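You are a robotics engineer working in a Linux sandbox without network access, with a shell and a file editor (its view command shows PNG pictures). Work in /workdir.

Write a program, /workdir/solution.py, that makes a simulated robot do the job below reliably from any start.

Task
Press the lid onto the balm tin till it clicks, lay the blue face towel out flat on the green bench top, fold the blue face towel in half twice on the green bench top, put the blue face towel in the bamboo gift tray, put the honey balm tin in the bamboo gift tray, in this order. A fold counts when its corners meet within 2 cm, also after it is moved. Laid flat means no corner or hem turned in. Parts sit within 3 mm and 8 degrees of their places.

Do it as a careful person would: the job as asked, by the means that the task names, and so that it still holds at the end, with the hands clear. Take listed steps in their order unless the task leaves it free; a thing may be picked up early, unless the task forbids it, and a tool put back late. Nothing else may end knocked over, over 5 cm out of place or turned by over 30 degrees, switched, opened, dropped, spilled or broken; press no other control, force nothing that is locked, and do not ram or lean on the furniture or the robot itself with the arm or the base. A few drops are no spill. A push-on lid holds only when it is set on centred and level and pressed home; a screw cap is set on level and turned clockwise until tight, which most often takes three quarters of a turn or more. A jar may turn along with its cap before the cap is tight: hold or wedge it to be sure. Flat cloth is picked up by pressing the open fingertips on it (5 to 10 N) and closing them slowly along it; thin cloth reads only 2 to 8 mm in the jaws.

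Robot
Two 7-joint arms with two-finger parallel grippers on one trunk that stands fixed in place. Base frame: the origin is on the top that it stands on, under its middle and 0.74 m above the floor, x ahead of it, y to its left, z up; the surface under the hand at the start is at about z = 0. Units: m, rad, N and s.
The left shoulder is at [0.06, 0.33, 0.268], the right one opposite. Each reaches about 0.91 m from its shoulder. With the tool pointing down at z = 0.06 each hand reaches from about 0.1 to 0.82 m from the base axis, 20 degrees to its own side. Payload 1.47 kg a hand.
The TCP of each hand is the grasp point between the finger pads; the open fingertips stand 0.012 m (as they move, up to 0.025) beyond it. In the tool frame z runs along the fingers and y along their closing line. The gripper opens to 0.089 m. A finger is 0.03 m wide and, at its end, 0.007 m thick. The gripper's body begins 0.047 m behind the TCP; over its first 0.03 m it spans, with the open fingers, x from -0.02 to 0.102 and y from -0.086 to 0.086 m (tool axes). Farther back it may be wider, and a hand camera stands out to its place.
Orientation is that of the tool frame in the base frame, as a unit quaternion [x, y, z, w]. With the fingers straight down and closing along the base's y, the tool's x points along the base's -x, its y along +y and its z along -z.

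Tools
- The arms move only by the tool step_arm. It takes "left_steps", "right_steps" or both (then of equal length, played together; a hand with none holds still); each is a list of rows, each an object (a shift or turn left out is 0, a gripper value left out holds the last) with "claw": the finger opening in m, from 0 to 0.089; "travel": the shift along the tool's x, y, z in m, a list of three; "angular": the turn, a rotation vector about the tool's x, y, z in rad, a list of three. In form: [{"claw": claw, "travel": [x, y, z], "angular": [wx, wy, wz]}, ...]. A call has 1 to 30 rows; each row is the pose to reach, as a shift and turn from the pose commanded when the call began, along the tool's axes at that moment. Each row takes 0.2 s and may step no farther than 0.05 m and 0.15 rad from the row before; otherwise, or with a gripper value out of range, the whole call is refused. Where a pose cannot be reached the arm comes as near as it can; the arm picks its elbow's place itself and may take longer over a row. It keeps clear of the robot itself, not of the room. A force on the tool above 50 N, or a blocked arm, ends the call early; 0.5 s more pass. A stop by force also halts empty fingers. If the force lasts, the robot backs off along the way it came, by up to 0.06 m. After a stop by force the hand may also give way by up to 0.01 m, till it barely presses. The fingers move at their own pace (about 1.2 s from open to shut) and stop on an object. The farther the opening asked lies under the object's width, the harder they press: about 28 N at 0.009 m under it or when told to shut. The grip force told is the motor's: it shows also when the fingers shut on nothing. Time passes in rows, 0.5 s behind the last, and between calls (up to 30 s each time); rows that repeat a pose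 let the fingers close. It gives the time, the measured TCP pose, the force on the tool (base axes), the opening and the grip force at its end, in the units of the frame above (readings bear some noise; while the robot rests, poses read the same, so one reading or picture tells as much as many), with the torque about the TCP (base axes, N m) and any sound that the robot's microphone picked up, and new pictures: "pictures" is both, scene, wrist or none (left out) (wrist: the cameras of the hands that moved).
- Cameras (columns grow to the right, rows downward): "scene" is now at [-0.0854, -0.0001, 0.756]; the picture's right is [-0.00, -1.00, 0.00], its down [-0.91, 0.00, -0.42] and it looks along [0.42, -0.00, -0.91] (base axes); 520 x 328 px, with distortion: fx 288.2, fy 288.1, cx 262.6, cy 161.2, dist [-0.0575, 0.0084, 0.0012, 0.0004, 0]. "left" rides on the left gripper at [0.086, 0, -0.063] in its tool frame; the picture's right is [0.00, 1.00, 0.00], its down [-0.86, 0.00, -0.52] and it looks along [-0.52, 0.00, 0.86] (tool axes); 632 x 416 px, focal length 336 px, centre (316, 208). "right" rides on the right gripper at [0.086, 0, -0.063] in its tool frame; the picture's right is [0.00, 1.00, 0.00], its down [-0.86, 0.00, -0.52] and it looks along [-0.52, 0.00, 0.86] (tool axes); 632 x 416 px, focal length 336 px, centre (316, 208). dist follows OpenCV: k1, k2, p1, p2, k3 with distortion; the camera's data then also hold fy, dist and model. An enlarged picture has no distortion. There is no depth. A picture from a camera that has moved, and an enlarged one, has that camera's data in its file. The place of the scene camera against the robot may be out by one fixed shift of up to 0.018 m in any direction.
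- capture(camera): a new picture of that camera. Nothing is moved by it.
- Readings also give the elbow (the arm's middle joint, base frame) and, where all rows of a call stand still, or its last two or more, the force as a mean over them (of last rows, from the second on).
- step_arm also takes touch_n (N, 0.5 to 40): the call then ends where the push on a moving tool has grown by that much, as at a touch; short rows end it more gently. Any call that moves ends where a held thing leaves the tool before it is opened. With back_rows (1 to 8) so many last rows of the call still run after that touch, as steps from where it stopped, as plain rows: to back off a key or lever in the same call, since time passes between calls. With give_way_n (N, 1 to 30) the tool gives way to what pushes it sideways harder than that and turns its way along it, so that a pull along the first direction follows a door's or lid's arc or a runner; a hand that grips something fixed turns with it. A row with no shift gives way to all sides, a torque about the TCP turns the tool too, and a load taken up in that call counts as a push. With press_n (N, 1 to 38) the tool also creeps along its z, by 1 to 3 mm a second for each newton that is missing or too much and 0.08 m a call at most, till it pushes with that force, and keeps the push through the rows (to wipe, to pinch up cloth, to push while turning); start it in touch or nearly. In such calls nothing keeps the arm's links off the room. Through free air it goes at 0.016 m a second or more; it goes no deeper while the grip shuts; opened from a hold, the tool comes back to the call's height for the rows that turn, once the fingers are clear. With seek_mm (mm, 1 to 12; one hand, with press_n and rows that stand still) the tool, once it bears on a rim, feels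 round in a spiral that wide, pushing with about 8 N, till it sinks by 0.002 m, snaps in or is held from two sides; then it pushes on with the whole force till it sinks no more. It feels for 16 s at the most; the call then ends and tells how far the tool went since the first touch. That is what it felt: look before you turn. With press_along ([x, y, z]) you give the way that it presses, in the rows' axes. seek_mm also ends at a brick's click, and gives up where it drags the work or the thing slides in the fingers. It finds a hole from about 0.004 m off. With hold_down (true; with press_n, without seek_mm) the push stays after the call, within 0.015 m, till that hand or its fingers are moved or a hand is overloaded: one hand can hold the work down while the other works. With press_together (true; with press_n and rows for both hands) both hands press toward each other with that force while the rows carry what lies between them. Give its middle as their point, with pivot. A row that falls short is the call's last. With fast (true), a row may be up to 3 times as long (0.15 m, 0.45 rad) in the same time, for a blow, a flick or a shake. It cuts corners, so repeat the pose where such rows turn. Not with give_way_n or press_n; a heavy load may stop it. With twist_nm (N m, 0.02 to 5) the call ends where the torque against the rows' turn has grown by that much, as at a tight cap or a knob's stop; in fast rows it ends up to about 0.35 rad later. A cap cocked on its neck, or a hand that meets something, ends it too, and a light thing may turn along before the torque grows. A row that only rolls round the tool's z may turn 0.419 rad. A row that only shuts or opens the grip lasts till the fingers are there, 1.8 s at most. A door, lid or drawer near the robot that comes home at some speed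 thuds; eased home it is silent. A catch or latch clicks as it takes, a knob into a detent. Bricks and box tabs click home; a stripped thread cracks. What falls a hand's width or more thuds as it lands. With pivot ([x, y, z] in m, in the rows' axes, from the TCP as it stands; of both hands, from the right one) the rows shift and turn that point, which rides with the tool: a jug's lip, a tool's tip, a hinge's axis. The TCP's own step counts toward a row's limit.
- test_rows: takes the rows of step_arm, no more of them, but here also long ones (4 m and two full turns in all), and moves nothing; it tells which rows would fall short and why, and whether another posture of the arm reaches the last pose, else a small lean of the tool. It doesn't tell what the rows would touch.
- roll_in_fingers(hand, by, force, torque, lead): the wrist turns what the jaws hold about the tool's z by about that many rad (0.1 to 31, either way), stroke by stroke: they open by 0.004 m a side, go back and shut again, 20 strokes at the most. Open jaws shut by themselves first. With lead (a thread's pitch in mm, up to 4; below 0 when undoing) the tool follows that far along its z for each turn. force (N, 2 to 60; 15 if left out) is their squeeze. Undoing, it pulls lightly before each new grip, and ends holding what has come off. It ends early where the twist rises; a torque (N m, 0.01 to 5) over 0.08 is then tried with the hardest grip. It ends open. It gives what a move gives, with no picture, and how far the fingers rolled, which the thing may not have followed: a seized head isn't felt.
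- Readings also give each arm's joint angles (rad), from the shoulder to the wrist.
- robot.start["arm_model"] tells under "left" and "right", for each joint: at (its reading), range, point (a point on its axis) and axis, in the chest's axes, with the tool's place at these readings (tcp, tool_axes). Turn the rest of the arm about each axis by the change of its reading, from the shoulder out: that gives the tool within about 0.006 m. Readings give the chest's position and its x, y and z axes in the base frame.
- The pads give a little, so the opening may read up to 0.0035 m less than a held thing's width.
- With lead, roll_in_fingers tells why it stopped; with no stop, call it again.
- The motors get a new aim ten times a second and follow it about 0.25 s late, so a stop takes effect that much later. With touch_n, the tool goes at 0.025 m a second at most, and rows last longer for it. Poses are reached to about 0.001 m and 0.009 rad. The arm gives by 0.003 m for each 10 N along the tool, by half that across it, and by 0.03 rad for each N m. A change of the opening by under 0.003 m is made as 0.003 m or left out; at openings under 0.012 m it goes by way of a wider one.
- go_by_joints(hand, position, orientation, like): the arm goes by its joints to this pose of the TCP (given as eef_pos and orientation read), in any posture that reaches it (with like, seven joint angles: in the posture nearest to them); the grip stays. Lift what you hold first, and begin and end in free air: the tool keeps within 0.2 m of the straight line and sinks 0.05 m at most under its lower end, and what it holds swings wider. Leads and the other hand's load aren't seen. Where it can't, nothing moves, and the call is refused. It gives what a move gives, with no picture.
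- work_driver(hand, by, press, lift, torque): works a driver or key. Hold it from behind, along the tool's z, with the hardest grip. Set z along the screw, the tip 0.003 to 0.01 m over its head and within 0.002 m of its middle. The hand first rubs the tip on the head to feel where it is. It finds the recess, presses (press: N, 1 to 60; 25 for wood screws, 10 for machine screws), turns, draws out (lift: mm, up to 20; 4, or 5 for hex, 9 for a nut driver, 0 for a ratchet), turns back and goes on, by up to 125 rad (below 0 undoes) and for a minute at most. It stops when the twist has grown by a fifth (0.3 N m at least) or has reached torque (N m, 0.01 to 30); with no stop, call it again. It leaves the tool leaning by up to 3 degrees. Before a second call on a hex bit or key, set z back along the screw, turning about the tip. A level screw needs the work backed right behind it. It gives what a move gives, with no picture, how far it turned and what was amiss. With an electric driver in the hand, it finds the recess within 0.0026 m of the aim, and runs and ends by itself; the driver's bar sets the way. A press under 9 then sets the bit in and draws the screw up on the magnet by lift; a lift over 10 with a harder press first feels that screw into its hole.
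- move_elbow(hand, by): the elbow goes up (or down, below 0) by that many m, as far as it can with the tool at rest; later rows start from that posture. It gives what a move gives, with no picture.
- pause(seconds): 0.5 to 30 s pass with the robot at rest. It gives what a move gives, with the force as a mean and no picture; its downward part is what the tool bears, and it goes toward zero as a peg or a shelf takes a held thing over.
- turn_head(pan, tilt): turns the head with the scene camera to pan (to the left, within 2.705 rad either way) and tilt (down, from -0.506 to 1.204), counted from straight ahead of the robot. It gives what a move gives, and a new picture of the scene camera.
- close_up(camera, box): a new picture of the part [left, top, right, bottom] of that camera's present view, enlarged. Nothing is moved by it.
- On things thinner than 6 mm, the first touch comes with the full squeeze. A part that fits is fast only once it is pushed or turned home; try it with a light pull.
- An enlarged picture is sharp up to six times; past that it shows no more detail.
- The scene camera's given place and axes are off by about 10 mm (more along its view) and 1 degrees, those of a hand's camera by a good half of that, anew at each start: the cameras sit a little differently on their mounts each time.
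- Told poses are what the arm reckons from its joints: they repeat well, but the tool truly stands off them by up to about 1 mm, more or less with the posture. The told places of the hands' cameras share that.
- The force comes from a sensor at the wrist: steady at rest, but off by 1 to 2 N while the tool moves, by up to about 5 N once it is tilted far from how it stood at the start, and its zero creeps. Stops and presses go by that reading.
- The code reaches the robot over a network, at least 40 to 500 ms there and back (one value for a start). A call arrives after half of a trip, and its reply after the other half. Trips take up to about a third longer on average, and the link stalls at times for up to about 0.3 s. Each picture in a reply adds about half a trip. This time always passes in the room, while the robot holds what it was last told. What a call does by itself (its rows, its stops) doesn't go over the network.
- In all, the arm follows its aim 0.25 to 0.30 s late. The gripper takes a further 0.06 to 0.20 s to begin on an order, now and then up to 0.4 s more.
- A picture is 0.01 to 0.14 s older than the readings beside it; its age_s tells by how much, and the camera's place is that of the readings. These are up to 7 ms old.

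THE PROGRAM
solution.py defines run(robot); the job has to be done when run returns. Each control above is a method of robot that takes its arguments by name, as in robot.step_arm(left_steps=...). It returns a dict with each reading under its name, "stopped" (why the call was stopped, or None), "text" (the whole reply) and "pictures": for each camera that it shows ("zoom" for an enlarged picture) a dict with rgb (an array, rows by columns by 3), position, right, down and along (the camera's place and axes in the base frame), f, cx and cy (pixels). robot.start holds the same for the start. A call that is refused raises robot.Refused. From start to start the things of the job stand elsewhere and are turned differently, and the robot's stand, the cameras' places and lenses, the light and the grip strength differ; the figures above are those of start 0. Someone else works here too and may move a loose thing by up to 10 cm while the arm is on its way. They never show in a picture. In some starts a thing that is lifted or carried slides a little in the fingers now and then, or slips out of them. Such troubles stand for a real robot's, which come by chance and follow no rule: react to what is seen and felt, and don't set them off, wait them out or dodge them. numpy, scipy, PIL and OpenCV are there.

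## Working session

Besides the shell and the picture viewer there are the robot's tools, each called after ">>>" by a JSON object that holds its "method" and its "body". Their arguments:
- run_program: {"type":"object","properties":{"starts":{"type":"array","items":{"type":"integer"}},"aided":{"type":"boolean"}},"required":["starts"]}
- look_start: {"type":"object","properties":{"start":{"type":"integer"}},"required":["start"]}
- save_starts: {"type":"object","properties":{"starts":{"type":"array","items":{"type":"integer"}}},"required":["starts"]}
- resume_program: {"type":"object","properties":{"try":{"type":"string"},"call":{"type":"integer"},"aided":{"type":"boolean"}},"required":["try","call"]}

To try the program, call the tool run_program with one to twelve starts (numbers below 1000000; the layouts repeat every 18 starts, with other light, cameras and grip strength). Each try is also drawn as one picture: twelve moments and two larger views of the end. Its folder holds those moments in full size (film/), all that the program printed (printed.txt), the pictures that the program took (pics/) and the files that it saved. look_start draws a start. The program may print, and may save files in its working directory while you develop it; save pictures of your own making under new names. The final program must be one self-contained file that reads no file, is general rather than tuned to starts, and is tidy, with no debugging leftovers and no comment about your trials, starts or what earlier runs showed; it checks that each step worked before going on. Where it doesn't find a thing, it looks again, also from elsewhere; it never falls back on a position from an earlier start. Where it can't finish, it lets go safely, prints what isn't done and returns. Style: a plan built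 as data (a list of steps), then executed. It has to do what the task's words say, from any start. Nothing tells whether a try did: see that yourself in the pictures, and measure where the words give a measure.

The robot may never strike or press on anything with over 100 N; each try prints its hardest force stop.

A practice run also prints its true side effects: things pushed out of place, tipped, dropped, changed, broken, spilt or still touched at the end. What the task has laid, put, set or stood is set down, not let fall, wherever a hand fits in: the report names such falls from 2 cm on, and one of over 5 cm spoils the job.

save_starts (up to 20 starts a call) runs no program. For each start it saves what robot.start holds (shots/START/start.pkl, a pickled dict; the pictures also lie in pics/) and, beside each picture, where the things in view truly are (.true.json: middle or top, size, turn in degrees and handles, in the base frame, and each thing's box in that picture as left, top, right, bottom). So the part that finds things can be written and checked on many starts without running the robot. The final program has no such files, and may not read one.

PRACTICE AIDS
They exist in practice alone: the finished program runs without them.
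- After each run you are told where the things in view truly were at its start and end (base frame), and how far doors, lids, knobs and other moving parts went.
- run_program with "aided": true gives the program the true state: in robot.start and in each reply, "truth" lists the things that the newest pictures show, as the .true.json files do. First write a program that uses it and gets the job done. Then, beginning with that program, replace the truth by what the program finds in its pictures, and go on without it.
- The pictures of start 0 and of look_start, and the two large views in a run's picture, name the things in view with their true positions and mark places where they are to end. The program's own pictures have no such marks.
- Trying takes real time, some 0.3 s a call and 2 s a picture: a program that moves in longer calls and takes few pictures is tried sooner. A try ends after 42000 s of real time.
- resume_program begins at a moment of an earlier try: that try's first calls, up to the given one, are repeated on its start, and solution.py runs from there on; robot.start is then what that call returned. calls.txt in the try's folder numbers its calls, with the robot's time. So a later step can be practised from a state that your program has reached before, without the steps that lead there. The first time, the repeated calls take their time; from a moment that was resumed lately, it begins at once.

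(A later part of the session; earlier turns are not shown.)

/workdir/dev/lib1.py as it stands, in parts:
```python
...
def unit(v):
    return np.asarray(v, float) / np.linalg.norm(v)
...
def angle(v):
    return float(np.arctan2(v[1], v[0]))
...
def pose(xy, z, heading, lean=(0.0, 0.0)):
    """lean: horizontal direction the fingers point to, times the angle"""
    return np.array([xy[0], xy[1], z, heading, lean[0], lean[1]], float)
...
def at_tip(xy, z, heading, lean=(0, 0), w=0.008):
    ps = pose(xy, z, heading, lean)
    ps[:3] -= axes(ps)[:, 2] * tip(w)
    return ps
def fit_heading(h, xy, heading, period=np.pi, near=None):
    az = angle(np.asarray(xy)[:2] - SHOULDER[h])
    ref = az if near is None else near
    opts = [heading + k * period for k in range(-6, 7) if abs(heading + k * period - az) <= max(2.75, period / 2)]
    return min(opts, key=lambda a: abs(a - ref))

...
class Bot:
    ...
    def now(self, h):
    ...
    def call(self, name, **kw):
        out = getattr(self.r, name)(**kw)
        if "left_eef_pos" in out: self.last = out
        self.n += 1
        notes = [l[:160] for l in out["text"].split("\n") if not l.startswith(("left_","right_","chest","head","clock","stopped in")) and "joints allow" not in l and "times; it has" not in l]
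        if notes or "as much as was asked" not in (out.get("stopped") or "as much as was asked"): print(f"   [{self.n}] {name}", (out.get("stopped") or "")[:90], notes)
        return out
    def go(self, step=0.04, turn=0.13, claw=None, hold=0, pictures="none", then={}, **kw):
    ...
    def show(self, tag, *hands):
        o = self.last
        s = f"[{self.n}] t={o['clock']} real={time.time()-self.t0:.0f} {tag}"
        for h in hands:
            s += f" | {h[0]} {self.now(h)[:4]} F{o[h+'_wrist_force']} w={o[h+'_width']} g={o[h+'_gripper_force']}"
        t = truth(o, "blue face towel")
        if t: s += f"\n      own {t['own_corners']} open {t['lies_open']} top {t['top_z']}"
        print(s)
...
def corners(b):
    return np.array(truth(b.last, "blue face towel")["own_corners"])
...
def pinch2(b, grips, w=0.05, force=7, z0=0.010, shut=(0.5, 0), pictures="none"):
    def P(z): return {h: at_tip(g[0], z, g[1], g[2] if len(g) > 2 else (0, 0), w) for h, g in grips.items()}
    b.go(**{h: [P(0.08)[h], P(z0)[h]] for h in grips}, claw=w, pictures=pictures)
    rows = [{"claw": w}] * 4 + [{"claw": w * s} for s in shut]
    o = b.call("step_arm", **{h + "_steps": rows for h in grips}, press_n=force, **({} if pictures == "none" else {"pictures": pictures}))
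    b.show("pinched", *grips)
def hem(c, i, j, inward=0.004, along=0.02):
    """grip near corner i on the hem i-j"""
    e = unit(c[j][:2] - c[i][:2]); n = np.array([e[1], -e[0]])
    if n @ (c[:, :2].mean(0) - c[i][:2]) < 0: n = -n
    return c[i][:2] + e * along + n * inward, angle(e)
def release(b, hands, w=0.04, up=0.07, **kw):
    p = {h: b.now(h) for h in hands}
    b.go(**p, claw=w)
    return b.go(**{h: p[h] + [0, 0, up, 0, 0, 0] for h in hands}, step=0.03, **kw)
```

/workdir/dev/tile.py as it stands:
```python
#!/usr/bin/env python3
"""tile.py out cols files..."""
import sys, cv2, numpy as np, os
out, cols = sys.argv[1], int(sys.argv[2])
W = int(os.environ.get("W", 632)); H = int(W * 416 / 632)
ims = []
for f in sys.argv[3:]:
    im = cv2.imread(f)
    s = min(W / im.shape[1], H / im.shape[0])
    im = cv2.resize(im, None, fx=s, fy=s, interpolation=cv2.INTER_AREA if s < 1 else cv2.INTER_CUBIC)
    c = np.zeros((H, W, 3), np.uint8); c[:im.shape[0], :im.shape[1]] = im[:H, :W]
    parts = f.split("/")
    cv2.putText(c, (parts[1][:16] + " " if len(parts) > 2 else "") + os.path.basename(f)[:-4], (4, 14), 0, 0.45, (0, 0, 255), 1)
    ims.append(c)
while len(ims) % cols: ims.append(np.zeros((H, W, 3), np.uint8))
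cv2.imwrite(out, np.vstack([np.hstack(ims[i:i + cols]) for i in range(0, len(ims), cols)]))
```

View /workdir/v/a.png

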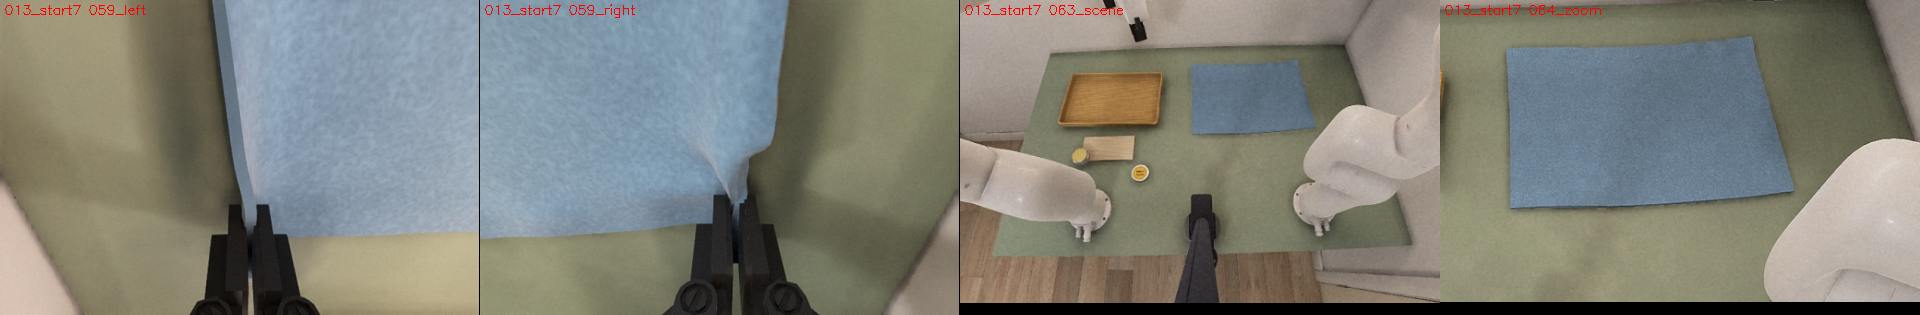

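```bash
cd /workdir; cat dev/lib1.py - > solution.py <<'EOF'
def run(robot):
    b = Bot(robot)
    c = corners(b)
    jl, jr, il, ir = 0, 3, 1, 2
    xl, al = hem(c, il, ir); xr, ar = hem(c, ir, il)
    hl, hr = fit_heading("left", xl, al, 2 * np.pi), fit_heading("right", xr, ar, 2 * np.pi)
    b.go(left=pose(xl, 0.15, hl), right=pose(xr, 0.15, hr))
    pinch2(b, {"left": (xl, hl), "right": (xr, hr)}, w=0.04)
    c = corners(b)
    tl, _ = hem(c, jl, jr, inward=0.018); tr, _ = hem(c, jr, jl, inward=0.018)
    arc = [(0.04, 0.05), (0.2, 0.11), (0.5, 0.14), (0.8, 0.10), (0.96, 0.05), (1.0, 0.022)]
    b.go(left=[at_tip(xl + (tl - xl) * s, z, hl) for s, z in arc], right=[at_tip(xr + (tr - xr) * s, z, hr) for s, z in arc], step=0.03, pictures="both")
    b.show("folded", "left", "right")
    release(b, ["left", "right"], w=0.02)
    b.go(left=pose((0.45, 0.15), 0.3, -1.2), right=pose((0.55, -0.33), 0.35, 1.2))
    b.show("folded")
    b.call("close_up", camera="scene", box=[220, 50, 440, 190])
EOF
```

```text
(no output)
```

>>> {"method": "resume_program", "body": {"try": "013_start7", "call": 41, "aided": true}}

```text
start 7: the program ran to its end; ended at 148 s after 8 calls; force stops 0; side effects: none; picture: runs/014_start7/film.png
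truly, at the start (base frame, m): balm tin lid middle [0.168, 0.187, 0.006], turned -87.0 degrees; blue face towel middle [0.432, -0.245, 0.022], its own corners [[0.398, -0.141, 0.003], [0.491, -0.169, 0.003], [0.466, -0.198, 0.025], [0.316, -0.304, 0.003]], 26% lying open; green bench top top [0.314, 0.005, 0.0], turned -90.0 degrees; bamboo gift tray inside top [0.445, 0.305, 0.005], turned -2.0 degrees; honey balm tin middle [0.224, 0.378, 0.022], turned 24.0 degrees; bamboo gift tray middle [0.445, 0.305, 0.014], turned -2.0 degrees; balm board middle [0.257, 0.3, 0.005], turned -90.0 degrees
truly, at the end (base frame, m): balm tin lid middle [0.168, 0.187, 0.006], turned -87.0 degrees; blue face towel middle [0.531, -0.172, 0.006], its own corners [[0.579, 0.033, 0.003], [0.624, 0.03, 0.008], [0.618, -0.373, 0.003], [0.588, -0.376, 0.004]], 55% lying open; green bench top top [0.314, 0.005, 0.0], turned -90.0 degrees; bamboo gift tray inside top [0.445, 0.305, 0.005], turned -2.0 degrees; honey balm tin middle [0.224, 0.378, 0.022], turned 24.0 degrees; bamboo gift tray middle [0.445, 0.305, 0.014], turned -2.0 degrees; balm board middle [0.257, 0.3, 0.005], turned -90.0 degrees
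[3] t=138.0 real=19 pinched | l [ 0.305  0.003  0.03  -1.537] F[0.2, -2.2, 6.7] w=0.0065 g=18.2 | r [ 0.321 -0.37   0.029  1.613] F[1.3, 1.4, 6.6] w=0.004 g=27.4
      own [[0.573, 0.035, 0.007], [0.304, 0.022, 0.001], [0.322, -0.389, 0.006], [0.591, -0.38, 0.009]] open 0.97 top 0.015
[4] t=141.9 real=38 folded | l [ 0.555  0.018  0.042 -1.528] F[-0.2, -2.4, 2.0] w=0.0031 g=27.6 | r [ 0.569 -0.36   0.042  1.605] F[-0.2, 1.9, 0.8] w=0.0037 g=27.8
      own [[0.577, 0.033, 0.003], [0.553, 0.033, 0.013], [0.57, -0.38, 0.018], [0.587, -0.377, 0.004]] open 0.45 top 0.025
[7] t=147.5 real=55 folded
      own [[0.579, 0.033, 0.003], [0.624, 0.03, 0.008], [0.618, -0.373, 0.003], [0.588, -0.376, 0.004]] open 0.55 top 0.02
```

```bash
cd /workdir; R=$(ls -d runs/* | tail -1); P=$R/pics; tail -9 $R/calls.txt | tr '\n' ';';  W=480 dev/tile.py v/a.png 4 $(ls $P/*.png | tail -4 )
```

```text
41 129.8 s close_up;42 132.5 s step_arm;43 134.2 s step_arm;44 138.0 s step_arm;45 141.9 s step_arm;46 143.6 s step_arm;47 145.0 s step_arm;48 147.5 s step_arm;49 147.7 s close_up;
```

View /workdir/v/a.png

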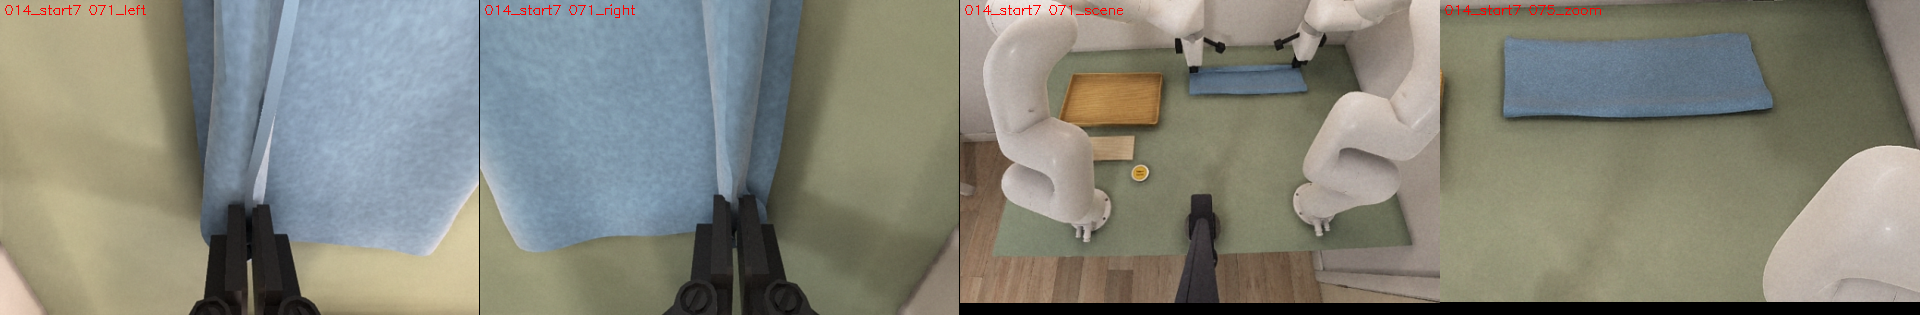

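```bash
cd /workdir; cat >> dev/lib1.py <<'EOF'
def ground(pic, uv, z=0.0):
    uv = np.atleast_2d(np.asarray(uv, float))
    x, y = (uv[:, 0] - pic["cx"]) / pic["f"], (uv[:, 1] - pic["cy"]) / pic.get("fy", pic["f"])
    if "dist" in pic:
        x, y = cv2.undistortPoints(np.c_[x, y][:, None], np.eye(3), np.asarray(pic["dist"]))[:, 0].T
    d = np.outer(x, pic["right"]) + np.outer(y, pic["down"]) + pic["along"]
    return pic["position"] + d * ((z - pic["position"][2]) / d[:, 2])[:, None]
def project(pic, P):
    d = np.atleast_2d(P) - pic["position"]
    x, y = d @ pic["right"] / (d @ pic["along"]), d @ pic["down"] / (d @ pic["along"])
    if "dist" in pic:
        k1, k2, p1, p2, k3 = pic["dist"]; r = x * x + y * y; g = 1 + r * (k1 + r * (k2 + r * k3))
        x, y = x * g + 2 * p1 * x * y + p2 * (r + 2 * x * x), y * g + p1 * (r + 2 * y * y) + 2 * p2 * x * y
    return np.c_[x * pic["f"] + pic["cx"], y * pic.get("fy", pic["f"]) + pic["cy"]]
def blue(rgb):
    f = cv2.GaussianBlur(rgb.astype(np.float32), (0, 0), 1.0) + 4
    return np.log(f[..., 2] / f[..., 0]) > 0.12
def extent(b, ys=(-0.02, -0.17, -0.33)):
    pic = b.call("close_up", camera="scene", box=[220, 50, 440, 190])["pictures"]["zoom"]
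    out = []
    m = blue(pic["rgb"])
    for y in ys:
        xs = np.arange(0.2, 0.68, 0.001)
        uv = project(pic, np.c_[xs, xs * 0 + y, xs * 0 + 0.005]).round().astype(int)
        ok = m[uv[:, 1].clip(0, m.shape[0] - 1), uv[:, 0].clip(0, m.shape[1] - 1)]
        out.append((round(xs[ok].min(), 3), round(xs[ok].max(), 3)) if ok.any() else None)
    print("      extent", [None if o is None else (float(o[0]), float(o[1])) for o in out])
EOF
cat dev/lib1.py - > solution.py <<'EOF'
def run(robot):
    b = Bot(robot)
    c = corners(b)
    l, r = b.now("left"), b.now("right"); xl, xr, hl, hr = l[:2], r[:2], l[3], r[3]
    extent(b)
    tl, _ = hem(c, 0, 3, inward=0.04); tr, _ = hem(c, 3, 0, inward=0.04)
    k = (np.linalg.norm(tl - tr) - np.linalg.norm(xl - xr)) / 2 * unit(tl - tr); tl -= k; tr += k
    def arc(pts, **kw): b.go(left=[at_tip(xl + (tl - xl) * s, z, hl) for s, z in pts], right=[at_tip(xr + (tr - xr) * s, z, hr) for s, z in pts], step=0.03, **kw)
    arc([(0.03, 0.04), (0.2, 0.08), (0.45, 0.09), (0.7, 0.06), (0.88, 0.03)])
    b.show("short", "left", "right"); extent(b)
    arc([(1.0, 0.024)], pictures="wrist")
    b.show("folded", "left", "right"); extent(b)
    release(b, ["left", "right"], w=0.02)
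    b.go(left=pose((0.45, 0.15), 0.3, -1.2), right=pose((0.55, -0.33), 0.35, 1.2))
    b.show("folded"); extent(b)
EOF
```

```text
(no output)
```

>>> {"method": "resume_program", "body": {"try": "014_start7", "call": 44, "aided": true}}

```text
start 7: the program ran to its end; ended at 150 s after 9 calls; force stops 0; side effects: none; picture: runs/015_start7/film.png
truly, at the start (base frame, m): balm tin lid middle [0.168, 0.187, 0.006], turned -87.0 degrees; blue face towel middle [0.432, -0.245, 0.022], its own corners [[0.398, -0.141, 0.003], [0.491, -0.169, 0.003], [0.466, -0.198, 0.025], [0.316, -0.304, 0.003]], 26% lying open; green bench top top [0.314, 0.005, 0.0], turned -90.0 degrees; bamboo gift tray inside top [0.445, 0.305, 0.005], turned -2.0 degrees; honey balm tin middle [0.224, 0.378, 0.022], turned 24.0 degrees; bamboo gift tray middle [0.445, 0.305, 0.014], turned -2.0 degrees; balm board middle [0.257, 0.3, 0.005], turned -90.0 degrees
truly, at the end (base frame, m): balm tin lid middle [0.168, 0.187, 0.006], turned -87.0 degrees; blue face towel middle [0.507, -0.175, 0.007], its own corners [[0.58, 0.032, 0.008], [0.557, 0.03, 0.018], [0.585, -0.376, 0.016], [0.588, -0.379, 0.009]], 53% lying open; green bench top top [0.314, 0.005, 0.0], turned -90.0 degrees; bamboo gift tray inside top [0.445, 0.305, 0.005], turned -2.0 degrees; honey balm tin middle [0.224, 0.378, 0.022], turned 24.0 degrees; bamboo gift tray middle [0.445, 0.305, 0.014], turned -2.0 degrees; balm board middle [0.257, 0.3, 0.005], turned -90.0 degrees
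      extent [None, (0.309, 0.608), (0.324, 0.616)]
[2] t=141.4 real=18 short | l [ 0.505  0.014  0.05  -1.537] F[-0.5, -1.6, 0.6] w=0.0037 g=10.5 | r [ 0.521 -0.362  0.049  1.613] F[0.0, 1.9, 0.0] w=0.0037 g=27.8
      own [[0.571, 0.034, 0.008], [0.503, 0.029, 0.02], [0.521, -0.381, 0.026], [0.588, -0.38, 0.009]] open 0.56 top 0.032
      extent [(0.438, 0.596), (0.438, 0.606), (0.447, 0.612)]
[4] t=142.8 real=27 folded | l [ 0.534  0.013  0.049 -1.528] F[-0.3, -1.1, 0.1] w=0.0037 g=10.9 | r [ 0.549 -0.36   0.049  1.613] F[-0.2, 1.3, 0.0] w=0.0037 g=28.1
      own [[0.58, 0.031, 0.008], [0.532, 0.028, 0.02], [0.55, -0.38, 0.026], [0.588, -0.38, 0.009]] open 0.51 top 0.035
      extent [(0.449, 0.604), (0.454, 0.606), (0.461, 0.612)]
[8] t=149.2 real=43 folded
      own [[0.58, 0.032, 0.008], [0.557, 0.03, 0.018], [0.585, -0.376, 0.016], [0.588, -0.379, 0.009]] open 0.53 top 0.02
      extent [(0.447, 0.602), (0.454, 0.606), (0.461, 0.616)]
```

```bash
cd /workdir; R=$(ls -d runs/* | tail -1); P=$R/pics; tail -3 $R/calls.txt | tr '\n' ';';  W=480 dev/tile.py v/a.png 4 $(ls $P/*.png | tail -4 )
```

```text
51 146.2 s step_arm;52 149.2 s step_arm;53 149.4 s close_up;
```

View /workdir/v/a.png

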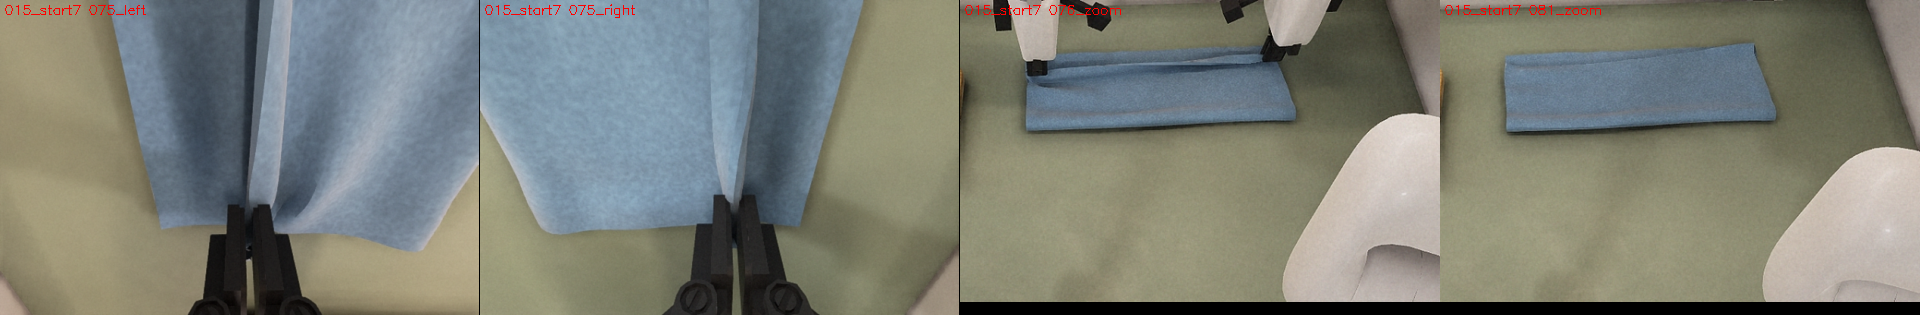

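```bash
cd /workdir
cat dev/lib1.py - > solution.py <<'EOF'
def run(robot):
    b = Bot(robot)
    c = corners(b)
    far_r, far_l = (c[2][:2] + c[3][:2]) / 2, (c[0][:2] + c[1][:2]) / 2
    e = unit(c[0][:2] - c[3][:2]); n = np.array([-e[1], e[0]])
    xy = far_r + n * 0.06 + e * 0.004
    hd = fit_heading("right", xy, angle(n))
    print(hd)
    b.go(right=pose(xy, 0.15, hd), pictures="wrist")
    pinch2(b, {"right": (xy, hd, e * 0.15)}, w=0.05, force=8, z0=0.014, pictures="wrist")
    t = xy + e * 0.36
    def arc(pts, **kw): b.go(right=[at_tip(xy + (t - xy) * s, z, hd) for s, z in pts], step=0.03, **kw)
    arc([(0.03, 0.04), (0.2, 0.10)], pictures="both")
    b.show("up", "right")
    arc([(0.45, 0.13), (0.7, 0.09), (0.88, 0.045), (1.0, 0.032)], pictures="both")
    b.show("over", "right")
    release(b, ["right"], w=0.025, pictures="wrist")
    b.go(right=pose((0.55, -0.33), 0.35, hd))
    b.show("folded")
    b.call("close_up", camera="scene", box=[240, 50, 380, 140])
EOF
```

```text
(no output)
```

>>> {"method": "resume_program", "body": {"try": "015_start7", "call": 53, "aided": true}}

```text
start 7: the program ran to its end; ended at 170 s after 9 calls; force stops 0; side effects: none; picture: runs/016_start7/film.png
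truly, at the start (base frame, m): balm tin lid middle [0.168, 0.187, 0.006], turned -87.0 degrees; blue face towel middle [0.432, -0.245, 0.022], its own corners [[0.398, -0.141, 0.003], [0.491, -0.169, 0.003], [0.466, -0.198, 0.025], [0.316, -0.304, 0.003]], 26% lying open; green bench top top [0.314, 0.005, 0.0], turned -90.0 degrees; bamboo gift tray inside top [0.445, 0.305, 0.005], turned -2.0 degrees; honey balm tin middle [0.224, 0.378, 0.022], turned 24.0 degrees; bamboo gift tray middle [0.445, 0.305, 0.014], turned -2.0 degrees; balm board middle [0.257, 0.3, 0.005], turned -90.0 degrees
truly, at the end (base frame, m): balm tin lid middle [0.168, 0.187, 0.006], turned -87.0 degrees; blue face towel middle [0.507, -0.08, 0.012], its own corners [[0.582, 0.021, 0.006], [0.559, 0.023, 0.01], [0.576, 0.025, 0.012], [0.582, 0.015, 0.014]], 28% lying open; green bench top top [0.314, 0.005, 0.0], turned -90.0 degrees; bamboo gift tray inside top [0.445, 0.305, 0.005], turned -2.0 degrees; honey balm tin middle [0.224, 0.378, 0.022], turned 24.0 degrees; bamboo gift tray middle [0.445, 0.305, 0.014], turned -2.0 degrees; balm board middle [0.257, 0.3, 0.005], turned -90.0 degrees
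0.01946226251920402
[3] t=158.7 real=19 pinched | r [ 0.529 -0.375  0.029  0.024] F[-0.9, 3.3, 10.3] w=0.0105 g=27.1
      own [[0.581, 0.019, 0.008], [0.557, 0.017, 0.018], [0.581, -0.387, 0.031], [0.583, -0.397, 0.004]] open 0.51 top 0.031
[4] t=160.7 real=29 up | r [ 0.523 -0.304  0.12   0.012] F[0.6, 0.3, 0.3] w=0.0099 g=26.1
      own [[0.581, 0.017, 0.008], [0.558, 0.016, 0.018], [0.576, -0.316, 0.119], [0.571, -0.336, 0.104]] open 0.44 top 0.119
[5] t=164.3 real=46 over | r [ 0.519 -0.015  0.057  0.02 ] F[0.1, -0.2, 0.2] w=0.0099 g=26.0
      own [[0.581, 0.021, 0.008], [0.557, 0.02, 0.018], [0.573, -0.023, 0.056], [0.567, -0.046, 0.043]] open 0.28 top 0.067
[8] t=170.1 real=57 folded
      own [[0.582, 0.021, 0.006], [0.559, 0.023, 0.01], [0.576, 0.025, 0.012], [0.582, 0.015, 0.014]] open 0.28 top 0.039
```

```bash
cd /workdir; R=$(ls -d runs/* | tail -1); P=$R/pics; tail -3 $R/calls.txt | tr '\n' ';';  W=480 dev/tile.py v/a.png 4 $(ls $P/*.png | tail -9 | sed '7d' )
```

```text
60 167.1 s step_arm;61 170.1 s step_arm;62 170.3 s close_up;
```

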